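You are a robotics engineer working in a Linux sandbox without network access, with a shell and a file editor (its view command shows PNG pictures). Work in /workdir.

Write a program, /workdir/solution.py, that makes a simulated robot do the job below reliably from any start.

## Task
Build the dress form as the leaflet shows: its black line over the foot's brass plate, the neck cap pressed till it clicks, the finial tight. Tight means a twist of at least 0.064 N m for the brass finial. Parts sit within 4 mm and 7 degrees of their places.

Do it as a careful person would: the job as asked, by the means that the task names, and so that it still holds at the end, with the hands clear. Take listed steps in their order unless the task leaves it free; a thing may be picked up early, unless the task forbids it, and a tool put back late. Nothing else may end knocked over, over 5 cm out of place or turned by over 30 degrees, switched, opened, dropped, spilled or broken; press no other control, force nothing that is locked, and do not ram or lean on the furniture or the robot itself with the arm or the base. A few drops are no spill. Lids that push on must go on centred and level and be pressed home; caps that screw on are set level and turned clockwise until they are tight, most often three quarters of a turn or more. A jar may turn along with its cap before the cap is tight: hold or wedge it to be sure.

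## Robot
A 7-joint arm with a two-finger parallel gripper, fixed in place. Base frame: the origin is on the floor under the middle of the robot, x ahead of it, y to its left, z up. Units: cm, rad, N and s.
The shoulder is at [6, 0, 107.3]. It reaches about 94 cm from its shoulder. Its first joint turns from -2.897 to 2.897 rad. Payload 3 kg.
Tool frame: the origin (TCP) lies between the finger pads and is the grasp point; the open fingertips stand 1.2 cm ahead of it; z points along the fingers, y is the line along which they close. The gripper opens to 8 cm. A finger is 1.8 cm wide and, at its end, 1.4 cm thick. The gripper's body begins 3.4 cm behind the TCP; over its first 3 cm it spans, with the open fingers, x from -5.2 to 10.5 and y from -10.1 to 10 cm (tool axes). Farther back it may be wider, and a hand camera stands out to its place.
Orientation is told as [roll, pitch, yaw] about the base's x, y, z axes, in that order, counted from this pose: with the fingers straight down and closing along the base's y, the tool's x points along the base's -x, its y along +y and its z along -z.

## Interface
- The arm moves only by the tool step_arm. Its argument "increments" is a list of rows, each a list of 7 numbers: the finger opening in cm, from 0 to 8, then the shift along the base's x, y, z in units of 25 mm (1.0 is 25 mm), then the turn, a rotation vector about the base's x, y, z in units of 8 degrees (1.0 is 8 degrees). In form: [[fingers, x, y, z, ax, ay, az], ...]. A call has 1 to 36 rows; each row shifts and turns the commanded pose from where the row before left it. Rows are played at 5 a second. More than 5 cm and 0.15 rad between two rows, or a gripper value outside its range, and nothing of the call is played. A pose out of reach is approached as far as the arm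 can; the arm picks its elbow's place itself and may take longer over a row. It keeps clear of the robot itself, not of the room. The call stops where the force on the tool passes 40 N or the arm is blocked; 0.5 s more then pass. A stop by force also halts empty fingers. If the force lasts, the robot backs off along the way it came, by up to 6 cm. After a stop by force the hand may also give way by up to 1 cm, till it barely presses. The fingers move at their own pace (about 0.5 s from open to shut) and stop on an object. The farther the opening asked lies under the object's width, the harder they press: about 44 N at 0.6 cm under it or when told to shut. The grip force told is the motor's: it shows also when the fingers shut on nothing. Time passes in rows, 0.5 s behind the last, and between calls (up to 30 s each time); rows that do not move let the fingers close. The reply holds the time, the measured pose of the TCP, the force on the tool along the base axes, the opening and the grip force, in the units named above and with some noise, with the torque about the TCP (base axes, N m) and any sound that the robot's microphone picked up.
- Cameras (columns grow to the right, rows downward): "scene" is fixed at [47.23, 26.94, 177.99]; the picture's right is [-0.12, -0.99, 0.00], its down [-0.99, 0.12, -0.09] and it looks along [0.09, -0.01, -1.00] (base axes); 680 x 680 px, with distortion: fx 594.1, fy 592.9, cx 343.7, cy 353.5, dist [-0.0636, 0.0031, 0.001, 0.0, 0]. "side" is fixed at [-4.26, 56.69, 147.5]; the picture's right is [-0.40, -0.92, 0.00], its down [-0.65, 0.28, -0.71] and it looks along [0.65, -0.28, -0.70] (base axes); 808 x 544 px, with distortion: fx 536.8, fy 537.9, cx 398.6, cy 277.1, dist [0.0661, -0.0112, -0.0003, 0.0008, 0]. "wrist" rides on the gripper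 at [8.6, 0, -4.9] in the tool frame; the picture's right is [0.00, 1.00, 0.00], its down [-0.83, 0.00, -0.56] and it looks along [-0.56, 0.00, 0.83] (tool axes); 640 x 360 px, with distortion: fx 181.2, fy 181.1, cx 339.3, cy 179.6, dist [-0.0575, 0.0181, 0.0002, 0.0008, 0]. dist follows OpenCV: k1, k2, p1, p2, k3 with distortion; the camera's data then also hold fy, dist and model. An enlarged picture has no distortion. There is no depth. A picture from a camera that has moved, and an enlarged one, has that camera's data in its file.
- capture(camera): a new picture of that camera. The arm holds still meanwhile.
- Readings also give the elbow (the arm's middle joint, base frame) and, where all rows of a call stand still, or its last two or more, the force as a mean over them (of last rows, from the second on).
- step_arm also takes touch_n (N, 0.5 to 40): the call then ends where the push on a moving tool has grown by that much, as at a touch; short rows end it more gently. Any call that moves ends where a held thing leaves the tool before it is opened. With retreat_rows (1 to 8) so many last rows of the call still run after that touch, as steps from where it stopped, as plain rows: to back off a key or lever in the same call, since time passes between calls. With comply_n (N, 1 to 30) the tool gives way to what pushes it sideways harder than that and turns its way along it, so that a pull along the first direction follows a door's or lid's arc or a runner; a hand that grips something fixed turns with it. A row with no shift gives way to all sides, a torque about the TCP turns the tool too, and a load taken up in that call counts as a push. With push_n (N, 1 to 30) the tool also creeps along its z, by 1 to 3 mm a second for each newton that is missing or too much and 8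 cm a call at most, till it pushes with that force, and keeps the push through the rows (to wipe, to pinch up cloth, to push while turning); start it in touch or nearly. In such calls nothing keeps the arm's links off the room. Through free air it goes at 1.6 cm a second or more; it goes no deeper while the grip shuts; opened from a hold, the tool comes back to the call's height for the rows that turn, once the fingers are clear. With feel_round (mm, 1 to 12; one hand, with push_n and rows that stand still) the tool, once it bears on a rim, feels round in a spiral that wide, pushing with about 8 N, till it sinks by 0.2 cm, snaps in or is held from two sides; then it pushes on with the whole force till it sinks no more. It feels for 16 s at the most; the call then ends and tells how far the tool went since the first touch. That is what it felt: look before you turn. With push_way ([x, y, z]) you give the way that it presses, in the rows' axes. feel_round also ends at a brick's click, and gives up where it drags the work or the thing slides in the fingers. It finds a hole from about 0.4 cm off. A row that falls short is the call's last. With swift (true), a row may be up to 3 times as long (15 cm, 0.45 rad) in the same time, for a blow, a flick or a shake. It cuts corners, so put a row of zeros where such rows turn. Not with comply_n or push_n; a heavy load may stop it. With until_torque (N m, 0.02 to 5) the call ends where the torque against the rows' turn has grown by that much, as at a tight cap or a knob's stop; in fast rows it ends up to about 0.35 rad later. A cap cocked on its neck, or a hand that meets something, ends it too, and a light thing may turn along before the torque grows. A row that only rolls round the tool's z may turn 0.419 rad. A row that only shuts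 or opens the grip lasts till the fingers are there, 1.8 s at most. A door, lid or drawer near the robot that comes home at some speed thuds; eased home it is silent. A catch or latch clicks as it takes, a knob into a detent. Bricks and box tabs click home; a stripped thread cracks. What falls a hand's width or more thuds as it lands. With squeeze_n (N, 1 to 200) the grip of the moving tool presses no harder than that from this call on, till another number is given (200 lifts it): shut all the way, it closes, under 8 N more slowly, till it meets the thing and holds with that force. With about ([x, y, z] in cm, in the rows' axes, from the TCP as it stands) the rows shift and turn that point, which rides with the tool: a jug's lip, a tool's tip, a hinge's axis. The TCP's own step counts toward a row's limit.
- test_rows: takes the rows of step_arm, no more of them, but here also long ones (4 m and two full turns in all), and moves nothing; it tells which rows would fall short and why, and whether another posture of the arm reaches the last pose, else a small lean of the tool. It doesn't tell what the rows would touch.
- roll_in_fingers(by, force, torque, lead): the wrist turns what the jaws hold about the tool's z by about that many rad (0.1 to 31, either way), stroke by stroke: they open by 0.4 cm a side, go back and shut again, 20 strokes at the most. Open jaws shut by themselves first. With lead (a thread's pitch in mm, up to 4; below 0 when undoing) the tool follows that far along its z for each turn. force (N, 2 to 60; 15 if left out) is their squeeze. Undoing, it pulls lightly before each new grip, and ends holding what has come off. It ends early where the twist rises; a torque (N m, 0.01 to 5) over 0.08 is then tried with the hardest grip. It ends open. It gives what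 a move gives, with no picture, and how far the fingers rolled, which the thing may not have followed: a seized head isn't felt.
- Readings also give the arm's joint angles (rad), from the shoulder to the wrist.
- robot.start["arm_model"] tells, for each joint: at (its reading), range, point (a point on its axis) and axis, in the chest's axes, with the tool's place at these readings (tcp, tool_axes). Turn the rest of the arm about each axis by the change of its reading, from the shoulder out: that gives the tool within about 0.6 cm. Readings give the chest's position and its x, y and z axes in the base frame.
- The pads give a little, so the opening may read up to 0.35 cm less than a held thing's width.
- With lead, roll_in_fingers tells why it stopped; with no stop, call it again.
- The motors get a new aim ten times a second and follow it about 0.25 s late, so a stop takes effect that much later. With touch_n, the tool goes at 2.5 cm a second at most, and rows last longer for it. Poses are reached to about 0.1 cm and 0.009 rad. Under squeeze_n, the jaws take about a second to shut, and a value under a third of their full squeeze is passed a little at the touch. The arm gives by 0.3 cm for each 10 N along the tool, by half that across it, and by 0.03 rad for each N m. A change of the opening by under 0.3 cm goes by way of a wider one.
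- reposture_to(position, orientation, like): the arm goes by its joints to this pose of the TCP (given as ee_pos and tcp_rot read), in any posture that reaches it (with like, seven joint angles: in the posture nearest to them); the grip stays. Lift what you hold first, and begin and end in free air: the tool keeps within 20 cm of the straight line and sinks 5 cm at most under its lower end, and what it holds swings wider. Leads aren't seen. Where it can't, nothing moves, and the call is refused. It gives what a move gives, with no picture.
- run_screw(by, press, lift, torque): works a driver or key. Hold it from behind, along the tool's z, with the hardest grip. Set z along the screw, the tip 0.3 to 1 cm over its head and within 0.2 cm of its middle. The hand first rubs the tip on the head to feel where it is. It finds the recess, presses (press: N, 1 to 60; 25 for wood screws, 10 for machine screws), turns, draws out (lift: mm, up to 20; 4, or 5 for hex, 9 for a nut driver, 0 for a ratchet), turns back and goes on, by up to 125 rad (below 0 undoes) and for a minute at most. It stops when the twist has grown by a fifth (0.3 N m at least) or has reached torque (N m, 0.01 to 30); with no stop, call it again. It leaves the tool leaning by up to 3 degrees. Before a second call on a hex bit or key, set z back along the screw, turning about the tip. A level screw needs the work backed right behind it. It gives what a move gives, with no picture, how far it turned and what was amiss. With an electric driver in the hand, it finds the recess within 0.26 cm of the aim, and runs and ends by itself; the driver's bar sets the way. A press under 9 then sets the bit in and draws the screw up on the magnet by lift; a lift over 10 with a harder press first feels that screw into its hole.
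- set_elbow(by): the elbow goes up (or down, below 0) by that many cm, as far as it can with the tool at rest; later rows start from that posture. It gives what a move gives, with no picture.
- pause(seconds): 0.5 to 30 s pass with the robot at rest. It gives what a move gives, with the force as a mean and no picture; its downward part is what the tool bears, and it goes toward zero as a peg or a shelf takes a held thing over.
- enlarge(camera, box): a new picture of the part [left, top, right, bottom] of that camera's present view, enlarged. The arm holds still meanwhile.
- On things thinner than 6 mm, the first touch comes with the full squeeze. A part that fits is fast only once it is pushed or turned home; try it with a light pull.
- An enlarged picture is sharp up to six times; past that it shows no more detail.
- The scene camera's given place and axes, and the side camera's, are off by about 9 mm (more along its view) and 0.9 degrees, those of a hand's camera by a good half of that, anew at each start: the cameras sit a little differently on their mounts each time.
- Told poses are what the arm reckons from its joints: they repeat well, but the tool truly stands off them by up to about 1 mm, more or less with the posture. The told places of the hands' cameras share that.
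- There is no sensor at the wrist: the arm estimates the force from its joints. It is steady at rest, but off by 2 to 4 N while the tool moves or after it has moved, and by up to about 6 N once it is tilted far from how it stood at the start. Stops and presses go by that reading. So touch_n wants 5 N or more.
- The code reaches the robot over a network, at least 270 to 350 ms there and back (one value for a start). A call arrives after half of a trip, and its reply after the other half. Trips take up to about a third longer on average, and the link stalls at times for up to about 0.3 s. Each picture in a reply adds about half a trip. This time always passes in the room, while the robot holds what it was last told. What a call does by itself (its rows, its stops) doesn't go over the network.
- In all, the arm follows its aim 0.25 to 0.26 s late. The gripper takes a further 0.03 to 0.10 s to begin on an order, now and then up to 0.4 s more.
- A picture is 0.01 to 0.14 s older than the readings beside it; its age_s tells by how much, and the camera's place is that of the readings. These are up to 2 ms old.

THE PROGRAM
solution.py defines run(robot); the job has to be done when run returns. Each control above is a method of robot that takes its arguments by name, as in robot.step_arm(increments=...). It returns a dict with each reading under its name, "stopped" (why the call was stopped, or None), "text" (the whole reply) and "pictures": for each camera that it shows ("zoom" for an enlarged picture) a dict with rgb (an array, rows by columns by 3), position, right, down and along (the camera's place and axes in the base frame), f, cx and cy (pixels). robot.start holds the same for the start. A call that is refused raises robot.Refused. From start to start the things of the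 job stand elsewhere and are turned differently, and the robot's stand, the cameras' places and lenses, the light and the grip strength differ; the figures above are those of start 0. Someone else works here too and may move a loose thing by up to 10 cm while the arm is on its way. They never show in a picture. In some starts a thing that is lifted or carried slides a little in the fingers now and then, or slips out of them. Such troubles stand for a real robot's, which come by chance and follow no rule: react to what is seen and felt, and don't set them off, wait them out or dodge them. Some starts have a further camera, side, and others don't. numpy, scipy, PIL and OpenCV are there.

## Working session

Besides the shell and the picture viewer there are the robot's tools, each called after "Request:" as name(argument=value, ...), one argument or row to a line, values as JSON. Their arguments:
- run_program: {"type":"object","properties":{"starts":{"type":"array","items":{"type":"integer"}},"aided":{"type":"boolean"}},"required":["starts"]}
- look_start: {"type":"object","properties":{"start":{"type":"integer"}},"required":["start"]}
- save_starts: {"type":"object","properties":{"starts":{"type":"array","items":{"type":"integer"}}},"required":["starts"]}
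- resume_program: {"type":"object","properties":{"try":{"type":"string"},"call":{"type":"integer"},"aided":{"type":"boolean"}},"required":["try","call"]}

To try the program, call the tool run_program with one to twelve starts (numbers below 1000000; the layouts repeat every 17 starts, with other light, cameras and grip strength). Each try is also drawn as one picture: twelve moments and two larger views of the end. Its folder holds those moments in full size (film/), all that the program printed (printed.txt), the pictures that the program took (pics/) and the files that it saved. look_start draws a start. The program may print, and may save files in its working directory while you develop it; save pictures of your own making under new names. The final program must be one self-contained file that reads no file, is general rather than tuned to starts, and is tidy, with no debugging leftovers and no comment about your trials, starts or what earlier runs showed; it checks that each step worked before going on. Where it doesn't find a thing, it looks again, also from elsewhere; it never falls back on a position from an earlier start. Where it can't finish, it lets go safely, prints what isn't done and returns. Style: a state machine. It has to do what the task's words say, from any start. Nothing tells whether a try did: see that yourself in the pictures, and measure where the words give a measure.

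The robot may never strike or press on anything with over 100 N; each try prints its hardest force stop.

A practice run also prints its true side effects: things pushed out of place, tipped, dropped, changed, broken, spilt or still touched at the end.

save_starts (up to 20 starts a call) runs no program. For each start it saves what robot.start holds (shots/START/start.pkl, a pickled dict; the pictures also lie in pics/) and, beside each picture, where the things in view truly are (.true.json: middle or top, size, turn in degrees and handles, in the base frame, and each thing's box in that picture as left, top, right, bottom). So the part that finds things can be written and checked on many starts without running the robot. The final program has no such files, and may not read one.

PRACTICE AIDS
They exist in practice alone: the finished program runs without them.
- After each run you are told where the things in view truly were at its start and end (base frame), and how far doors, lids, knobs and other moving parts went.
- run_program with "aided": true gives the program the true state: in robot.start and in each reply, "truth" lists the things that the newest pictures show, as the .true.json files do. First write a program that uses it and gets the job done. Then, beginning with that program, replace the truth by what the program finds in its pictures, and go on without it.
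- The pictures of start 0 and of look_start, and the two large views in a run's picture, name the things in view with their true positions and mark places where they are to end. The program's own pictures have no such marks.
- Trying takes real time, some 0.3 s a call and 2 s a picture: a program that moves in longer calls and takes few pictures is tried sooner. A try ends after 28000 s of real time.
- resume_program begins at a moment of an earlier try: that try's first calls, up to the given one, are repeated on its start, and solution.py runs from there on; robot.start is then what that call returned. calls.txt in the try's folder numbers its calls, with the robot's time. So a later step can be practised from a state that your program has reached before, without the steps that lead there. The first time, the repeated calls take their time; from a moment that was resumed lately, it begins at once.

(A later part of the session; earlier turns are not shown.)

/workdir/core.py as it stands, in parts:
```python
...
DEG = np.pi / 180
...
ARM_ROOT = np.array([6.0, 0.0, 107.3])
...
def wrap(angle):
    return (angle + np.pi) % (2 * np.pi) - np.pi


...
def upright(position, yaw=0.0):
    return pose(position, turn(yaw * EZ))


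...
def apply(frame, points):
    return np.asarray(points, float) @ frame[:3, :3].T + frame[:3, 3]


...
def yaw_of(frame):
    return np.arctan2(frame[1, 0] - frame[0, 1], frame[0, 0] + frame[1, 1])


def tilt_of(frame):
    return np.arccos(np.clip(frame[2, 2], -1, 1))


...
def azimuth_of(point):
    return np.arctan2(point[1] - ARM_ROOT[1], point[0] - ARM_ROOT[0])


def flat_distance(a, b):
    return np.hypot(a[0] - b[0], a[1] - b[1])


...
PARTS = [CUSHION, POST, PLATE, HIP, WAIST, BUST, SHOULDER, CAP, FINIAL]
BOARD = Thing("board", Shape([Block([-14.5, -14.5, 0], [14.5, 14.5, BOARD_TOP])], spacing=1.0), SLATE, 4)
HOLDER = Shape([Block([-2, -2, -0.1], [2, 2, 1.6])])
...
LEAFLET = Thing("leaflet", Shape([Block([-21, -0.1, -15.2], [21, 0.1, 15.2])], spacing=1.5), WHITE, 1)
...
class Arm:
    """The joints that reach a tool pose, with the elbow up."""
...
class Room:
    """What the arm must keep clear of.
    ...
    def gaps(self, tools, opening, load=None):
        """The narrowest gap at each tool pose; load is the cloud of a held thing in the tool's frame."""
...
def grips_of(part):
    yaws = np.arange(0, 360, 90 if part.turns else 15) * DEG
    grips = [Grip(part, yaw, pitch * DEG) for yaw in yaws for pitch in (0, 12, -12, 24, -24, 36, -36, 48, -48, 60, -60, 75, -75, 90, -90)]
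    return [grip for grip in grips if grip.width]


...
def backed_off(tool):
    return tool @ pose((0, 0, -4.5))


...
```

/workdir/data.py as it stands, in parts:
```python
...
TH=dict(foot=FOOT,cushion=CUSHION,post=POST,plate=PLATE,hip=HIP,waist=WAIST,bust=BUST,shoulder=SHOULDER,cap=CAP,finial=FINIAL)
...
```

```bash
cd /workdir && cat src/f_plan.py t12.py data.py
```

```text
# ---------------------------------------------------------------- the arm and the room

DOWN = np.diag([-1.0, 1.0, -1.0])
WRIST_MIDDLE = 45 * DEG


def tool_rot(yaw, pitch=0.0):
    """Fingers down with the camera looking along yaw; a pitch over zero raises the camera's side."""
    return turn(yaw * EZ) @ turn(pitch * EY) @ DOWN


def yaw_and_lean(tool):
    """The tool's yaw, counted so that the wrist can turn between any two, and its lean as a turn vector."""
    middle = azimuth_of(tool[:3, 3]) + WRIST_MIDDLE
    yaw = middle + wrap(yaw_of(tool[:3, :3] @ DOWN) - middle)
    return yaw, turn_vector(tool[:3, :3] @ tool_rot(yaw).T)


def between(start, end, step=3.0, angle=0.12):
    """Evenly spaced tool poses after start, up to end."""
    (yaw_a, lean_a), (yaw_b, lean_b) = yaw_and_lean(start), yaw_and_lean(end)
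    shift = end[:3, 3] - start[:3, 3]
    count = int(max(np.linalg.norm(shift) / step, np.linalg.norm([yaw_b - yaw_a, *(lean_b - lean_a)]) / angle)) + 1
    return [pose(start[:3, 3] + k * shift, turn(lean_a + k * (lean_b - lean_a)) @ tool_rot(yaw_a + k * (yaw_b - yaw_a)))
            for k in np.arange(1, count + 1) / count]


def finger_blocks(opening, inset=0.0):
    half = opening / 2
    return [block for s in (-1, 1) for block in (([-0.9, s * half, -0.9], [0.9, s * (half + 1.4), 1.2]),
                                                 ([-1.1, s * (half + inset), -3.4], [1.1, s * (half + 2.6), -0.9]))]


class Arm:
    """The joints that reach a tool pose, with the elbow up."""

    def __init__(self, start):
        model = start["arm_model"]
        chest = pose(start["chest position"], np.transpose(start["chest axes"]))
        self.home, (self.low, self.high) = np.array(model["at"]), np.transpose(model["range"])
        self.points, self.axes = apply(chest, model["point"]), unit(np.array(model["axis"])) @ chest[:3, :3].T
        self.tool = chest @ pose(model["tcp"], Rotation.from_matrix(np.transpose(model["tool_axes"])).as_matrix())

    def place(self, joints):
        """For rows of joint angles: points on the joints' axes, the axes, and the tool's places and orientations."""
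        rot, shift, points, axes = np.eye(3), np.zeros((len(joints), 3)), [], []
        for point, axis, angles in zip(self.points, self.axes, (joints - self.home).T):
            points.append(rot @ point + shift)
            axes.append(rot @ axis + 0 * shift)
            rot = rot @ Rotation.from_rotvec(angles[:, None] * axis).as_matrix()
            shift = points[-1] - rot @ point
        return np.stack(points, 1), np.stack(axes, 1), rot @ self.tool[:3, 3] + shift, rot @ self.tool[:3, :3]

    def solve(self, tools):
        """Joint angles for each pose, and how far they stay from their limits; below zero if out of reach."""
        tools = np.array(tools)
        joints = np.array([[azimuth_of(t[:3, 3]), 0.4, 0, 1.8, 0, 0.95, azimuth_of(t[:3, 3]) - yaw_and_lean(t)[0]] for t in tools])
        low, high = np.maximum(self.low, [-3, -2, -3, 0.55, -3, -1, -4]), self.high
        for _ in range(24):
            points, axes, place, rot = self.place(joints)
            error = np.hstack([(tools[:, :3, 3] - place) / 30, turn_vector(tools[:, :3, :3] @ rot.transpose(0, 2, 1))])
            slopes = np.concatenate([np.cross(axes, place[:, None] - points) / 30, axes], axis=2) * [[1], [1], [0.2], [1], [1], [1], [1]]
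            step = (slopes @ np.linalg.solve(slopes.transpose(0, 2, 1) @ slopes + 1e-3 * np.eye(6), error[..., None]))[..., 0]
            step[:, 2] *= 0.2
            joints = np.clip(joints + step / np.maximum(np.abs(step).max(axis=1, keepdims=True) / 0.4, 1), low, high)
        spare = np.minimum(joints - low, high - joints).min(axis=1)
        return joints, np.where(np.linalg.norm(error, axis=1) < 0.004, spare, -1.0)

    def balls(self, joints):
        """Centres of balls that hold the forearm and the wrist, and their radii."""
        points, axes, place, rot = self.place(joints)
        forearm = [points[:, 4] - back * axes[:, 4] for back in (0, 7, 14, 21, 28, 35)]
        wrist = [place - back * rot[:, :, 2] for back in (15, 21, 26)]
        return np.stack(forearm + wrist, 1), np.array([9.5, 9, 8, 7, 7, 8, 8, 6.5, 6.5])


class Room:
    """What the arm must keep clear of.

    Gaps are told as shares of the gap that each piece of the robot likes to keep: 1 is ample, 0 is a touch.
    """
    BODY = [([-5.2, -10.1, -11], [3.2, 10.1, -3.4]), ([3.2, -3, -8.5], [10.5, 3, -3.4])]

    def __init__(self, arm, bodies):
        self.arm = arm
        self.points = np.concatenate([apply(frame, shape.cloud) for shape, frame in bodies])
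        self.tree = cKDTree(self.points)

    def gaps(self, tools, opening, load=None):
        """The narrowest gap at each tool pose; load is the cloud of a held thing in the tool's frame."""
        joints, spare = self.arm.solve(tools)
        centres, radii = self.arm.balls(joints)
        result = ((self.tree.query(centres)[0] - radii).min(axis=1) / 3).clip(max=1)
        blocks = np.array(finger_blocks(opening) + self.BODY)
        middles, halves = blocks.mean(axis=1), np.abs(blocks[:, 1] - blocks[:, 0]) / 2
        liked = np.array([0.4, 0.8, 0.4, 0.8, 2.0, 2.0])
        for i in np.flatnonzero((spare >= 0) & (result > 0)):
            tool = tools[i]
            near = apply(inverse(tool), self.points[np.abs(self.points - tool[:3, 3]).max(axis=1) < 18])
            outside = np.maximum(np.abs(near[:, None] - middles) - halves, 0)
            to_things = np.sqrt((outside ** 2).sum(axis=2).min(axis=0, initial=99))
            to_table = apply(tool, middles)[:, 2] - halves @ np.abs(tool[2, :3]) - TABLE
            result[i] = min(result[i], (np.minimum(to_things, 3 * to_table) / liked).min())
            if load is not None:
                points = apply(tool, load)
                result[i] = min(result[i], (self.tree.query(points, distance_upper_bound=3)[0].min() - 0.4) / 1.6,
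                                points[:, 2].min() - TABLE)
        return np.where(spare >= 0, result, -1.0), joints, spare

    def route(self, start, goal, opening, load=None):
        """The shortest of some simple ways between two tool poses that keeps clear, as close poses; or None."""
        def raised(tool, height, inward):
            return shifted(tool, max(height - tool[2, 3], 0) * EZ - inward * heading(azimuth_of(tool[:3, 3])))

        ways = [[start, goal]]
        for height, inward in itertools.product((max(start[2, 3], goal[2, 3]), 94, 101, 108, 116, 124), (0, 8, 20, 32)):
            first, last = raised(start, height, inward), raised(goal, height, inward)
            ways += [[start, first, goal], [start, last, goal], [start, first, last, goal],
                     [start, raised(start, height, 0), first, last, raised(goal, height, 0), goal]]
        ways.sort(key=lambda way: sum(np.linalg.norm(a[:3, 3] - b[:3, 3]) + 2 for a, b in zip(way, way[1:])))
        ends = self.gaps([start, goal], opening, load)[0].clip(-1, 1)
        for way, share in [(way, 0.9) for way in ways] + [(way, 0.4) for way in ways]:
            poses = [p for a, b in zip(way, way[1:]) if not np.allclose(a, b) for p in between(a, b)] or [goal]
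            places = np.array([p[:3, 3] for p in poses])
            if np.hypot(*(places - ARM_ROOT)[:, :2].T).min() < 28:
                continue
            needed = np.minimum(*(gap + np.linalg.norm(places - end[:3, 3], axis=1) / 8 for gap, end in zip(ends, (start, goal))))
            gaps, joints, _ = self.gaps(poses, opening, load)
            if np.all(gaps >= share * needed.clip(max=1) - 0.01) and np.abs(np.diff(joints, axis=0)).max(initial=0) < 0.6:
                return poses
        return None


class Grip:
    """A tool pose in a part's frame, the part's width between the pads there, and a cost."""

    def __init__(self, part, yaw, pitch):
        joint = JOINTS[part]
        across_x = bool(part.turns) and abs(np.sin(yaw)) > 0.5
        height = joint.floor + 0.13 + 1.2 * np.cos(min(abs(pitch), 37 * DEG)) + 0.9 * np.sin(min(abs(pitch), 37 * DEG))
        self.tool, self.width = pose((0, 0, height), tool_rot(yaw, pitch)), joint.widths[0 if across_x else 1]
        self.cost = abs(pitch) / (25 * DEG) + 0.3 * across_x + 0.3 * (pitch != 0)

    @property
    def opening(self):
        return min(self.width + 2.2, 8.0)


def grips_of(part):
    yaws = np.arange(0, 360, 90 if part.turns else 15) * DEG
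    grips = [Grip(part, yaw, pitch * DEG) for yaw in yaws for pitch in (0, 12, -12, 24, -24, 36, -36, 48, -48, 60, -60, 75, -75, 90, -90)]
    return [grip for grip in grips if grip.width]


def strain(room, tools, opening, offsets):
    """A cost for working at each of these tool poses and at their offset twins; infinite if that cannot be done."""
    poses = [offset(tool) for tool in tools for offset in (lambda t: t, *offsets)]
    gaps, joints, spare = room.gaps(poses, opening)
    gaps, spare = gaps.reshape(len(tools), -1).min(axis=1), spare.reshape(len(tools), -1).min(axis=1)
    cost = 4 * (1 - gaps) ** 2 + 20 * np.maximum(0.25 - spare, 0) ** 2
    return np.where((gaps > 0.1) & (spare > 0.04), cost, np.inf)


def backed_off(tool):
    return tool @ pose((0, 0, -4.5))


def arrival(tool):
    """Over the place where a part is let go, and aside so that the camera sees that place past the part."""
    return shifted(tool, 7 * EZ - 5 * unit(tool[:3, 0] * [1, 1, 0]))


def best_release(room, grip, goals):
    """The cheapest of these places for a part in this grip: the cost and the place."""
    costs = strain(room, [goal @ grip.tool for goal in goals], grip.opening, (backed_off, arrival))
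    costs += [0.1 * abs(yaw_and_lean(goal @ grip.tool)[0] - azimuth_of(goal[:3, 3])) for goal in goals]
    return costs.min(), goals[costs.argmin()]


def best_grip(room, part, frame, goals, limit=np.inf):
    """The cheapest grip that takes the part from its pose to one of the goals: the cost and the grip."""
    grips = [(grip.cost + np.arccos(-(frame @ grip.tool)[2, 2]) / (60 * DEG), grip) for grip in grips_of(part)]
    best = limit, None
    for cost, grip in sorted(grips, key=lambda item: item[0]):
        if cost < best[0] and (frame @ grip.tool)[2, 2] < -0.3:
            cost += strain(room, [frame @ grip.tool], grip.opening, (backed_off,))[0]
            if cost < best[0]:
                best = min(best, (cost + best_release(room, grip, goals)[0], grip), key=lambda item: item[0])
    return best
from data import *
import time
out=pickle.load(open('top_truth.pkl','rb')); L=layouts()
st=pickle.load(open('shots/7/start.pkl','rb')); arm=Arm(st)
import os
if not os.path.exists('worlds.pkl'):
    W={}
    for s in range(102,119):
        o=overview(s); sh=out[s]['foot'][0][:3,3]-true_frame('foot',L[s%17]['foot'])[:3,3]; sh[2]=0
        w={'leaflet':shifted(o.leaflet(),-sh),'boards':[shifted(b,-sh) for b in o.boards()]}
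        for n,t in TH.items():
            T=shifted(out[s][n][0],-sh); tr=L[s%17][n]
            if tr['tilt']<2: T=upright([T[0,3],T[1,3],tr['foot_top_z'][0]],yaw_of(T))
            else: T=shifted(T,(tr['centre'][2]-apply(T,t.shape.middle)[2])*EZ)
            w[n]=T
        W[s%17]=w
    pickle.dump(W,open('worlds.pkl','wb'))
W=pickle.load(open('worlds.pkl','rb'))
for k in sorted(W):
    w=W[k]; pl={t:w[n] for n,t in TH.items()}; fx=[(LEAFLET.shape,w['leaflet']),(HOLDER,w['post'])]+[(BOARD.shape,b) for b in w['boards']]
    line=[]; t0=time.time(); F=w['foot']
    for p in PARTS:
        room=Room(arm,fx+[(t.shape,f) for t,f in pl.items() if t is not p])
        goals=[F@upright([0,0,p.seat],y) for y in np.arange(0,2*np.pi-.01,2*np.pi/(p.turns or 24))]
        c,g=best_grip(room,p,pl[p],goals)
        line.append('%s:'%p.name[:4]+('NONE' if g is None else '%.1f/%d'%(c,np.round(np.arcsin(g.tool[2,0])/DEG))))
        pl[p]=goals[0]
    print(k,' '.join(line),round(time.time()-t0),flush=True)
import pickle,glob,json,os,numpy as np
from core import *
TH=dict(foot=FOOT,cushion=CUSHION,post=POST,plate=PLATE,hip=HIP,waist=WAIST,bust=BUST,shoulder=SHOULDER,cap=CAP,finial=FINIAL)
NAMES={'dress form foot':'foot','pin cushion':'cushion','turned post':'post','oval plate':'plate','hip section':'hip','waist section':'waist','bust section':'bust','shoulder section':'shoulder','neck cap':'cap','brass finial':'finial','dress form leaflet':'leaflet'}
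RUNS={int(p.split('start')[1]):p for p in glob.glob('/workdir/runs/01[01]_start*')}
def shots(s): return pickle.load(open(RUNS[s]+'/shots.pkl','rb'))
def layouts():
    L={k:{'boards':{}} for k in range(17)}
    for f in glob.glob('/workdir/shots/*/pics/*.true.json'):
        k=int(f.split('/')[3])%17; T=json.load(open(f)); T=T if isinstance(T,list) else T['things']
        for t in T:
            if t['name'] in NAMES: L[k][NAMES[t['name']]]=t
            elif 'board' in t['name']: L[k]['boards'][tuple(t['centre'])]=t
    return L
def overview(s):
    S=shots(s); c=S[4]['pic']; P=np.array(c['position']);a=np.array(c['along']); hit=P+a*(74-P[2])/a[2]
    return Overview([x['pic'] for x in S[5:]],hit,64,told_camera(c))
def true_frame(n,t):
    T=upright([*t['centre'][:2],t['centre'][2]-t['size'][2]/2],t['yaw']*DEG)
    return T@upright([0,{'bust':0.42,'hip':-0.2}.get(n,0),0])
```

View /workdir/start0/pics/000_scene.png

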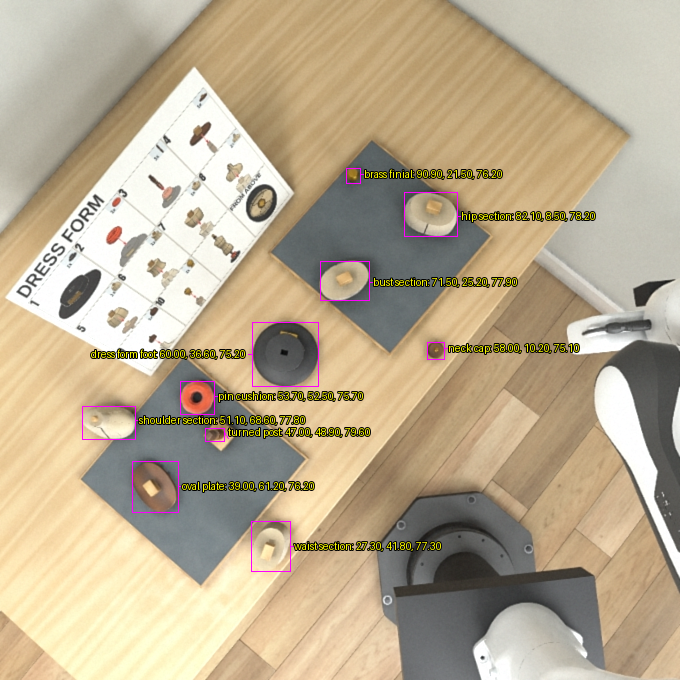

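```bash
cd /workdir; cat devlib.py; cat exp3.py; cat mk.sh; cat viz.py; cat t11.py
```

```text
import numpy as np, pickle, time, cv2
from scipy.spatial.transform import Rotation as Rot
R0=np.diag([-1.,1,-1])
def rot_of(rpy): return Rot.from_euler('xyz',rpy).as_matrix()@R0
def Rz(a): return Rot.from_rotvec([0,0,a]).as_matrix()
def Ry(a): return Rot.from_rotvec([0,a,0]).as_matrix()
def Rx(a): return Rot.from_rotvec([a,0,0]).as_matrix()
class Dev:
    def __init__(s,robot):
        s.robot=robot; s.r=robot.start; s.grip=8.0 if robot.start['opening']>7.8 else (0.0 if robot.start['gripper_force']>1 else robot.start['opening']); s.shots=[]; s.truth={}
        s.note(robot.start)
    def note(s,r):
        if 'ee_pos' in r: s.r=r; s.p=np.array(r['ee_pos'],float); s.R=rot_of(r['tcp_rot'])
        for t in r.get('truth',[]) or []: s.truth[t['name']]=t
        return r
    def rows(s,p,R,step=4.0,astep=0.14,via=None):
        d=np.array(p)-s.p
        if via is None: rv=[Rot.from_matrix(R@s.R.T).as_rotvec()]
        n=int(max(1,np.ceil(np.linalg.norm(d)/step),np.ceil(np.linalg.norm(rv[0])/astep)))
        return [[s.grip,*(d/n/2.5),*(rv[0]/n/np.radians(8))] for _ in range(n)]
    def go(s,p,R=None,step=4.0,astep=0.14,**kw):
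        R=s.R if R is None else R
        rows=s.rows(p,R,step,astep)
        for i in range(0,len(rows),36):
            r=s.note(s.robot.step_arm(increments=[[float(x) for x in row] for row in rows[i:i+36]],**kw))
            if r['stopped']: print('STOPPED',r['stopped']); break
        return r
    def hold(s,grip,n=3,**kw):
        s.grip=grip
        return s.note(s.robot.step_arm(increments=[[grip,0,0,0,0,0,0]]*n,**kw))
    def cam(s):
        R=s.R; 
        return dict(position=s.p+R@[8.6,0,-4.9],right=R@[0,1,0],down=R@[-.8264,0,-.5632],along=R@[-.5632,0,.8264])
    def zoom(s,P,rad,tag=''):
        c=s.cam(); d=np.array(P)-c['position']; z=d@c['along']
        w=s.robot.start['pictures'].get('wrist') or dict(f=181.2,cx=339.3,cy=179.6)
        x,y=d@c['right']/z,d@c['down']/z; r2=x*x+y*y; k=1-0.0575*r2+0.0181*r2*r2
        u,v=w['cx']+w['f']*x*k,w['cy']+w['f']*y*k; h=max(30,w['f']*rad/z)
        box=[int(max(0,u-h)),int(max(0,v-h)),int(min(640,u+h)),int(min(360,v+h))]
        r=s.note(s.robot.enlarge(camera='wrist',box=box))
        s.shots.append(dict(tag=tag,pic=r['pictures']['zoom'],p=s.p.copy(),R=s.R.copy(),truth=dict(s.truth),box=box,q=s.r['joint angles']))
        return r
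    def look(s,P,az,dist,elev,rad,tag=''):
        # camera at azimuth az (direction of view), elevation elev
        along=np.array([np.cos(az)*np.cos(elev),np.sin(az)*np.cos(elev),-np.sin(elev)])
        R=Rz(az)@Ry(elev-np.radians(55.73))@R0
        p=np.array(P)-along*dist-R@[8.6,0,-4.9]
        s.go(p,R); return s.zoom(P,rad,tag)
    def save(s,name='shots.pkl'):
        pickle.dump(s.shots,open(name,'wb'))
def brief(r): return {k:v for k,v in r.items() if k in('clock','ee_pos','tcp_rot','contact_force','wrist_torque','opening','gripper_force','stopped')}
def fixzoom(d,cam,P,rad,tag):
    c=d.robot.start['pictures'][cam]; v=np.array(P)-c['position']; z=v@c['along']
    u,w=c['cx']+c['f']*(v@c['right'])/z,c['cy']+c['f']*(v@c['down'])/z; h=c['f']*rad/z
    H,W=c['rgb'].shape[:2]
    r=d.note(d.robot.enlarge(camera=cam,box=[int(max(0,u-h)),int(max(0,w-h)),int(min(W,u+h)),int(min(H,w+h))]))
    d.shots.append(dict(tag=tag,pic=r['pictures']['zoom'],p=d.p.copy(),R=d.R.copy(),truth=dict(d.truth),q=d.r['joint angles'],cam=cam))
def wrap(a): return (a+np.pi)%(2*np.pi)-np.pi
def goy(d,p,yaw,**kw):
    az=np.arctan2(p[1],p[0]-6); az0=np.arctan2(d.p[1],d.p[0]-6)
    y0=np.arctan2(-d.R[1,0],-d.R[0,0]); y0=az0+0.785+wrap(y0-az0-0.785); y1=az+0.785+wrap(yaw-az-0.785)
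    if abs(y1-y0)>2.8: d.go((d.p+p)/2,Rz((y0+y1)/2)@R0)
    d.go(p,Rz(yaw)@R0,**kw)
def settle(d,p,R):
    for k in range(3):
        d.go(p,R,step=1)
        if np.linalg.norm(d.p-p)<0.04: break
def run(robot):
    d=Dev(robot)
    T=dict(d.truth); F=np.array(T['dress form foot']['centre']); fy=np.radians(T['dress form foot']['yaw'])
    top=76.4
    for n,opening,gz in [('pin cushion',8,1.35),('turned post',4,9.1),('oval plate',4,2.3),('hip section',4,6.2),('waist section',4,6.0),('bust section',4,5.6),('shoulder section',5,5.2),('neck cap',5,1.3),('brass finial',5,1.7)]:
        t=T[n]; C=np.array(t['centre']); z0=t['foot_top_z'][0]; y=np.radians(t['yaw'])
        if n in('pin cushion','neck cap','brass finial'): y=np.arctan2(C[1],C[0]-6); dy=0.2
        else: dy=fy-y
        az=np.arctan2(C[1],C[0]-6); azf=np.arctan2(F[1],F[0]-6)
        gy=min([y,y+np.pi],key=lambda g:max(abs(wrap(g-az-0.785)),abs(wrap(g+dy-azf-0.785))))
        safe=max(top+gz+5,96)
        d.grip=opening
        d.go([d.p[0],d.p[1],safe])
        goy(d,np.array([min(C[0],76),C[1],safe]),gy)
        goy(d,np.array([C[0],C[1],z0+gz+4]),gy)
        settle(d,np.array([C[0],C[1],z0+gz+2]),Rz(gy)@R0)
        d.go([C[0],C[1],z0+gz],Rz(gy)@R0,step=0.7)
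        r=d.hold(0,6,squeeze_n=12 if n=='pin cushion' else 40); print(n,'grip',brief(r))
        d.zoom(d.p+[0,0,-gz/2+0.5],max(gz*0.7,3.5),n+' gripped')
        d.go(d.p+[0,0,4],step=1); d.go([min(C[0],76),C[1],safe]); 
        d.zoom(d.p+[0,0,-gz/2+0.5],max(gz*0.7,3.5),n+' lifted')
        if n not in('pin cushion',):
            goy(d,np.array([45,15,safe+6]),np.radians(30))
            Rs=Rz(np.radians(70))@Ry(-np.radians(110))@R0
            d.go([50,35,max(safe+6,112)],Rs)
            fixzoom(d,'side',d.p+d.R[:,2]*gz/2,7,n+' side')
            fixzoom(d,'scene',d.p+d.R[:,2]*gz/2,7,n+' scene')
            if n=='turned post': fixzoom(d,'scene',d.p-d.R[:,2]*8,22,'hand');fixzoom(d,'side',d.p-d.R[:,2]*8,22,'hand')
            d.go([45,15,safe+6],Rz(np.radians(30))@R0)
        P=np.array([F[0],F[1],safe]); goy(d,P,gy+dy)
        Rp=Rz(gy+dy)@R0
        tz=76.4 if n=='turned post' else top
        P[2]=tz+gz+0.8; d.go(P+[0,0,1],Rp); settle(d,P,Rp)
        d.zoom(d.p+[0,0,-gz],5,n+' above')
        r=d.go(P-[0,0,3.4],Rp,step=0.25,touch_n=6); print(n,'touch',brief(r), 'bottom',d.p[2]-gz,'top was',tz)
        if n!='pin cushion':
            r=d.hold(0,10,push_n=10 if n!='neck cap' else 25,feel_round=4); print(n,'feel',r['text'].split('joint angles')[0].replace('\n','; '),r['stopped'],[k for k in r], r['text'].split('chest axes')[-1])
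        if n=='brass finial':
            r=d.note(robot.roll_in_fingers(by=20,force=15,torque=0.075,lead=0.8)); print(r['text'])
        d.zoom(d.p+[0,0,-gz],5,n+' in')
        d.hold(opening,4); d.go(d.p+[0,0,6],step=1.5)
        fixzoom(d,'side',[F[0],F[1],top+2],9,n+' after')
        print(n,d.truth[n])
        top=d.truth[n]['foot_top_z'][1]
        d.save()
cd /workdir; cat src/[a-y]_*.py > core.py
from core import *
from mont import mont
def draw(view,items,txt='',z=1,crop=None):
    im=cv2.resize(view.rgb[:,:,::-1],None,fx=z,fy=z,interpolation=cv2.INTER_CUBIC)
    allp=[]
    for shape,frame in items:
        _,px,ac=view.outline(shape,frame)
        if not len(px): continue
        w=match(*view.edges_near(px,ac,1.5),np.zeros(len(px)),1.5)[1]
        allp.append(px)
        for p,k in zip(px,w):
            cv2.circle(im,tuple(int(x) for x in ((p+0.5)*z-0.5)*16),int(16*1.0),(0,200,0) if k>0.4 else (255,0,255),-1,cv2.LINE_AA,4)
    if crop and allp:
        a=np.concatenate(allp)*z; c=(a.min(0)+a.max(0))/2; h=(a.max(0)-a.min(0)).max()/2*crop
        M=np.float32([[1,0,h-c[0]],[0,1,h-c[1]]]); im=cv2.warpAffine(im,M,(int(2*h),int(2*h))); im=cv2.resize(im,(400,400),interpolation=cv2.INTER_AREA)
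    cv2.putText(im,txt,(4,16),0,0.5,(255,60,0),2)
    return im
from data import *
import time
np.set_printoptions(precision=2,suppress=True,linewidth=200)
st=pickle.load(open('shots/7/start.pkl','rb')); arm=Arm(st)
for run in []:
    S=pickle.load(open(f'runs/{run}/shots.pkl','rb'))[::3]
    tools=[pose(s['p'],s['R']) for s in S]; t=time.time(); q,sp=arm.solve(tools); print(time.time()-t)
    qs=np.array([s['q'] for s in S]); pw=arm.place(q)[0]; pt=arm.place(qs)
    for i,s in enumerate(S[:16]): print(qs[i],q[i]-qs[i],sp[i].round(2),'wrist',np.linalg.norm(pw[i,4]-pt[0][i,4]).round(1),'fk',np.linalg.norm(pt[2][i]-s['p']).round(2))
P2,poses2,cams2=pickle.load(open('b2.pkl','rb'))
for run in ['006_start7','008_start4','008_start15','008_start11']:
    S=[s for s in pickle.load(open(f'runs/{run}/shots.pkl','rb')) if s['tag']=='dress form foot']
    for sub in (S,S[:4],S[:3],S[-3:]):
        vs=[View(s['pic']) for s in sub]; T=poses2[run,'dress form foot']
        T1,m=calibrate(FOOT.shape,shifted(T,[.3,-.3,0]),vs); e=inverse(cams2[run])@m
        print(run,len(sub),(T1-T)[:3,3],e[:3,3],turn_vector(e[:3,:3])/DEG,support(FOOT.shape,T1,vs),np.round([yaw_of(s['R']@DOWN)/DEG for s in sub]))
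```

```bash
cd /workdir && cat exp6.py; ls runs; ls runs/007_start7 | head; cat runs/007_start7/calls.txt | head -40; cat mont.py mshots.py
```

```text
def run(robot):
    d=Dev(robot)
    c=robot.start['pictures']['scene']; P=np.array(c['position']); a=np.array(c['along']); hit=P+a*(74-P[2])/a[2]
    work=np.arctan2(hit[1],hit[0]-6); az=np.arctan2(d.p[1],d.p[0]-6)
    at=lambda az,r,z:np.array([6+r*np.cos(az),r*np.sin(az),z])
    d.go(at(az,38,112),Rz(az)@R0)
    d.go(at(work,38,115),Rz(work)@R0)
    for box in([160,0,480,180],[160,120,480,300],[20,60,340,240],[300,60,620,240]):
        r=d.note(robot.enlarge(camera='wrist',box=box)); d.shots.append(dict(tag='wrist',pic=r['pictures']['zoom'],p=d.p.copy(),R=d.R.copy(),truth=dict(d.truth),box=box))
    for k in(1,2,3): d.go(at(work-k*np.pi/6,35,115),Rz(work-k*np.pi/6)@R0)
    r=d.note(robot.capture(camera='scene')); d.shots.append(dict(tag='scene',pic=r['pictures']['scene'],truth=dict(d.truth)))
    for i in range(3):
        for j in range(3):
            box=[j*222,i*222,j*222+236,i*222+236]
            r=d.note(robot.enlarge(camera='scene',box=box)); d.shots.append(dict(tag='tile',pic=r['pictures']['zoom'],truth=dict(d.truth),box=box))
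    d.save()
002_start0
003_start16
005_start11
006_start7
007_start7
008_start11
008_start15
008_start4
009_start7
010_start102
010_start103
010_start104
010_start105
010_start106
010_start107
010_start108
010_start109
010_start110
011_start111
011_start112
011_start113
011_start114
011_start115
011_start116
011_start117
011_start118
calls.txt
film
film.png
pics
printed.txt
shots.pkl
solution.py
1 1.3 s step_arm
2 3.1 s step_arm
3 4.9 s step_arm
4 6.6 s step_arm
5 7.6 s step_arm
6 8.7 s step_arm
7 10.1 s step_arm
8 13.7 s step_arm
9 14.0 s enlarge
10 15.8 s step_arm
11 17.6 s step_arm
12 17.9 s enlarge
13 20.3 s step_arm
14 22.1 s step_arm
15 23.4 s step_arm
16 24.4 s step_arm
17 25.5 s step_arm
18 25.8 s enlarge
19 28.0 s step_arm
20 28.4 s enlarge
21 30.4 s step_arm
22 32.0 s step_arm
23 32.3 s enlarge
24 34.3 s step_arm
25 37.4 s step_arm
26 38.8 s step_arm
27 40.3 s step_arm
28 41.4 s step_arm
29 42.4 s step_arm
30 43.8 s step_arm
31 46.3 s step_arm
32 46.6 s enlarge
33 48.4 s step_arm
34 49.9 s step_arm
35 50.2 s enlarge
36 54.1 s step_arm
37 58.4 s step_arm
38 58.6 s enlarge
39 59.2 s enlarge
40 59.7 s enlarge
import sys,cv2,numpy as np
def mont(ims,cols=3,w=640):
    ims=[cv2.resize(i,(w,int(i.shape[0]*w/i.shape[1])),interpolation=cv2.INTER_AREA if i.shape[1]>w else cv2.INTER_CUBIC) for i in ims]
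    h=max(i.shape[0] for i in ims)
    ims=[np.pad(i,((0,h-i.shape[0]),(0,0),(0,0))) for i in ims]
    while len(ims)%cols: ims.append(ims[0]*0)
    return np.vstack([np.hstack(ims[i:i+cols]) for i in range(0,len(ims),cols)])
if __name__=='__main__':
    out,cols,w=sys.argv[1],int(sys.argv[2]),int(sys.argv[3])
    cv2.imwrite(out,mont([cv2.imread(f) for f in sys.argv[4:]],cols,w))
import sys,pickle,cv2
from mont import mont
S=pickle.load(open(sys.argv[1],'rb'))
a,b,cols,w=map(int,sys.argv[2:6])
crop=len(sys.argv)>6
ims=[]
for i,s in list(enumerate(S))[a:b]:
    im=s['pic']['rgb'][:,:,::-1].copy()
    if crop:
        h,W=im.shape[:2]; im=im[:,max(0,W//2-h//2-20):W//2+h//2+20].copy()
    cv2.putText(im,f"{i} {s['tag']}",(5,18),0,0.55,(255,0,0),2); ims.append(im)
cv2.imwrite('v/m.png',mont(ims,cols,w))
```

```bash
cd /workdir && sh mk.sh && cat > t13.py <<'EOF'
from data import *
np.set_printoptions(precision=2,suppress=True,linewidth=200)
st=pickle.load(open('shots/7/start.pkl','rb')); arm=Arm(st)
W=pickle.load(open('worlds.pkl','rb'))
for k,name in [(0,'shoulder'),(1,'hip'),(3,'cap'),(4,'shoulder'),(8,'cap'),(16,'finial'),(6,'finial'),(15,'cap')]:
    w=W[k]; pl={t:w[n] for n,t in TH.items()}; fx=[(LEAFLET.shape,w['leaflet']),(HOLDER,w['post'])]+[(BOARD.shape,b) for b in w['boards']]
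    F=w['foot']; part=TH[name]
    def pol(T): 
        p=T[:3,3]; return 'r %.1f az %.1f z %.1f yaw-az %.0f tilt %.0f'%(flat_distance(p,ARM_ROOT),azimuth_of(p)/DEG,p[2],wrap(yaw_of(T)-azimuth_of(p))/DEG,tilt_of(T)/DEG)
    print('=====',k,name,pol(pl[part]),'| foot',pol(F),'d',round(flat_distance(F[:3,3],pl[part][:3,3]),1))
    lf=cKDTree(apply(w['leaflet'],LEAFLET.shape.cloud)).query(pl[part][:3,3])[0]; print('leaflet',round(lf,1))
    for staged in (False,True):
        pl={t:w[n] for n,t in TH.items()}
        if staged:
            for p in PARTS[:PARTS.index(part)]: pl[p]=F@upright([0,0,p.seat])
        room=Room(arm,fx+[(t.shape,f) for t,f in pl.items() if t is not part])
        gs=[g for g in grips_of(part) if (pl[part]@g.tool)[2,2]<-0.3]
        tools=[pl[part]@g.tool for g in gs]
        gap,j,sp=room.gaps(tools,gs[0].opening); gap2,j2,sp2=room.gaps([backed_off(t) for t in tools],gs[0].opening)
        ok=np.minimum(gap,gap2); s=np.minimum(sp,sp2)
        print(' staged',staged,'n',len(gs),'reach',(s>0.04).sum(),'clear',((s>0.04)&(ok>0.1)).sum(), 'best',[(round(ok[i],2),round(s[i],2),round(np.arcsin(gs[i].tool[2,0])/DEG)) for i in np.argsort(-ok)[:5]])
EOF
python t13.py
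```

```text
===== 0 shoulder r 81.9 az 56.4 z 74.5 yaw-az -159 tilt 8 | foot r 65.2 az 34.1 z 74.0 yaw-az 37 tilt 0 d 32.8
leaflet 10.4
 staged False n 48 reach 5 clear 3 best [(np.float64(0.16), np.float64(0.41), -24), (np.float64(0.13), np.float64(0.64), -48), (np.float64(0.13), np.float64(0.63), -36), (np.float64(-0.8), np.float64(0.63), -60), (np.float64(-1.0), np.float64(-1.0), -24)]
 staged True n 48 reach 5 clear 3 best [(np.float64(0.16), np.float64(0.41), -24), (np.float64(0.13), np.float64(0.64), -48), (np.float64(0.13), np.float64(0.63), -36), (np.float64(-0.8), np.float64(0.63), -60), (np.float64(-1.0), np.float64(-1.0), -24)]
===== 1 hip r 85.7 az 18.1 z 74.8 yaw-az -12 tilt 0 | foot r 72.3 az 41.6 z 74.0 yaw-az -146 tilt 0 d 34.7
leaflet 22.1
 staged False n 44 reach 7 clear 6 best [(np.float64(1.0), np.float64(0.36), -24), (np.float64(1.0), np.float64(0.36), 24), (np.float64(0.95), np.float64(0.56), 36), (np.float64(0.93), np.float64(0.56), -36), (np.float64(0.45), np.float64(0.54), -48)]
 staged True n 44 reach 7 clear 6 best [(np.float64(1.0), np.float64(0.36), -24), (np.float64(1.0), np.float64(0.36), 24), (np.float64(0.95), np.float64(0.56), 36), (np.float64(0.93), np.float64(0.56), -36), (np.float64(0.45), np.float64(0.54), -48)]
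===== 3 cap r 52.4 az 11.5 z 74.6 yaw-az -120 tilt 26 | foot r 50.4 az 23.6 z 74.0 yaw-az -65 tilt 0 d 11.0
leaflet 21.8
 staged False n 274 reach 210 clear 23 best [(np.float64(1.0), np.float64(0.92), 48), (np.float64(1.0), np.float64(0.8), 36), (np.float64(1.0), np.float64(0.8), -36), (np.float64(0.93), np.float64(0.7), 24), (np.float64(0.93), np.float64(0.7), -24)]
 staged True n 274 reach 210 clear 0 best [(np.float64(0.0), np.float64(1.04), 60), (np.float64(0.0), np.float64(1.01), 60), (np.float64(0.0), np.float64(0.95), 75), (np.float64(0.0), np.float64(0.92), 60), (np.float64(-0.01), np.float64(0.81), 48)]
===== 4 shoulder r 84.0 az 83.5 z 74.5 yaw-az 95 tilt 9 | foot r 58.2 az 65.4 z 74.0 yaw-az -131 tilt 0 d 33.8
leaflet 9.1
 staged False n 48 reach 7 clear 0 best [(np.float64(0.0), np.float64(0.25), 24), (np.float64(0.0), np.float64(0.15), 36), (np.float64(0.0), np.float64(0.25), -24), (np.float64(0.0), np.float64(0.55), -36), (np.float64(-0.78), np.float64(0.57), -48)]
 staged True n 48 reach 7 clear 0 best [(np.float64(0.0), np.float64(0.25), 24), (np.float64(0.0), np.float64(0.15), 36), (np.float64(0.0), np.float64(0.57), -48), (np.float64(0.0), np.float64(0.55), -36), (np.float64(0.0), np.float64(0.25), -24)]
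===== 8 cap r 72.0 az 47.0 z 74.0 yaw-az -8 tilt 0 | foot r 53.8 az 49.1 z 74.0 yaw-az -85 tilt 0 d 18.3
leaflet 8.9
 staged False n 264 reach 154 clear 84 best [(np.float64(0.98), np.float64(0.78), 36), (np.float64(0.97), np.float64(0.75), 0), (np.float64(0.97), np.float64(0.82), -12), (np.float64(0.97), np.float64(0.52), 12), (np.float64(0.97), np.float64(0.79), 24)]
 staged True n 264 reach 154 clear 0 best [(np.float64(0.0), np.float64(0.43), 48), (np.float64(-0.26), np.float64(0.66), 48), (np.float64(-0.26), np.float64(0.7), 60), (np.float64(-0.32), np.float64(0.24), -36), (np.float64(-0.32), np.float64(0.23), 36)]
===== 16 finial r 52.2 az -2.1 z 75.1 yaw-az -48 tilt 89 | foot r 58.6 az 26.6 z 74.0 yaw-az 46 tilt 0 d 28.1
leaflet 40.0
 staged False n 104 reach 73 clear 0 best [(np.float64(-0.33), np.float64(0.81), 75), (np.float64(-0.33), np.float64(0.81), -75), (np.float64(-0.63), np.float64(0.06), -24), (np.float64(-0.64), np.float64(0.86), -48), (np.float64(-0.64), np.float64(0.86), 48)]
 staged True n 104 reach 73 clear 0 best [(np.float64(-0.52), np.float64(0.4), 24), (np.float64(-0.52), np.float64(0.6), -24), (np.float64(-0.63), np.float64(0.06), -24), (np.float64(-1.0), np.float64(-1.0), -48), (np.float64(-1.0), np.float64(-1.0), -36)]
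===== 6 finial r 76.3 az 25.1 z 74.8 yaw-az -148 tilt 0 | foot r 63.8 az 34.7 z 74.0 yaw-az 25 tilt 0 d 17.1
leaflet 4.4
 staged False n 264 reach 137 clear 22 best [(np.float64(1.0), np.float64(0.72), -12), (np.float64(0.84), np.float64(0.66), 36), (np.float64(0.84), np.float64(0.4), 36), (np.float64(0.84), np.float64(0.55), 36), (np.float64(0.79), np.float64(0.56), 0)]
 staged True n 264 reach 137 clear 4 best [(np.float64(0.37), np.float64(0.7), 36), (np.float64(0.2), np.float64(0.73), 48), (np.float64(0.2), np.float64(0.5), 24), (np.float64(0.2), np.float64(0.68), 48), (np.float64(0.0), np.float64(0.63), 24)]
===== 15 cap r 66.1 az 39.5 z 74.0 yaw-az 0 tilt 0 | foot r 53.5 az 42.9 z 74.0 yaw-az -170 tilt 0 d 13.0
leaflet 10.8
 staged False n 264 reach 170 clear 104 best [(np.float64(0.97), np.float64(0.91), 0), (np.float64(0.97), np.float64(0.83), 12), (np.float64(0.97), np.float64(0.91), 0), (np.float64(0.97), np.float64(0.91), 0), (np.float64(0.97), np.float64(0.91), 0)]
 staged True n 264 reach 170 clear 3 best [(np.float64(0.2), np.float64(0.38), 36), (np.float64(0.18), np.float64(0.64), 36), (np.float64(0.18), np.float64(0.77), 36), (np.float64(0.06), np.float64(0.77), 48), (np.float64(0.06), np.float64(0.67), 48)]
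```

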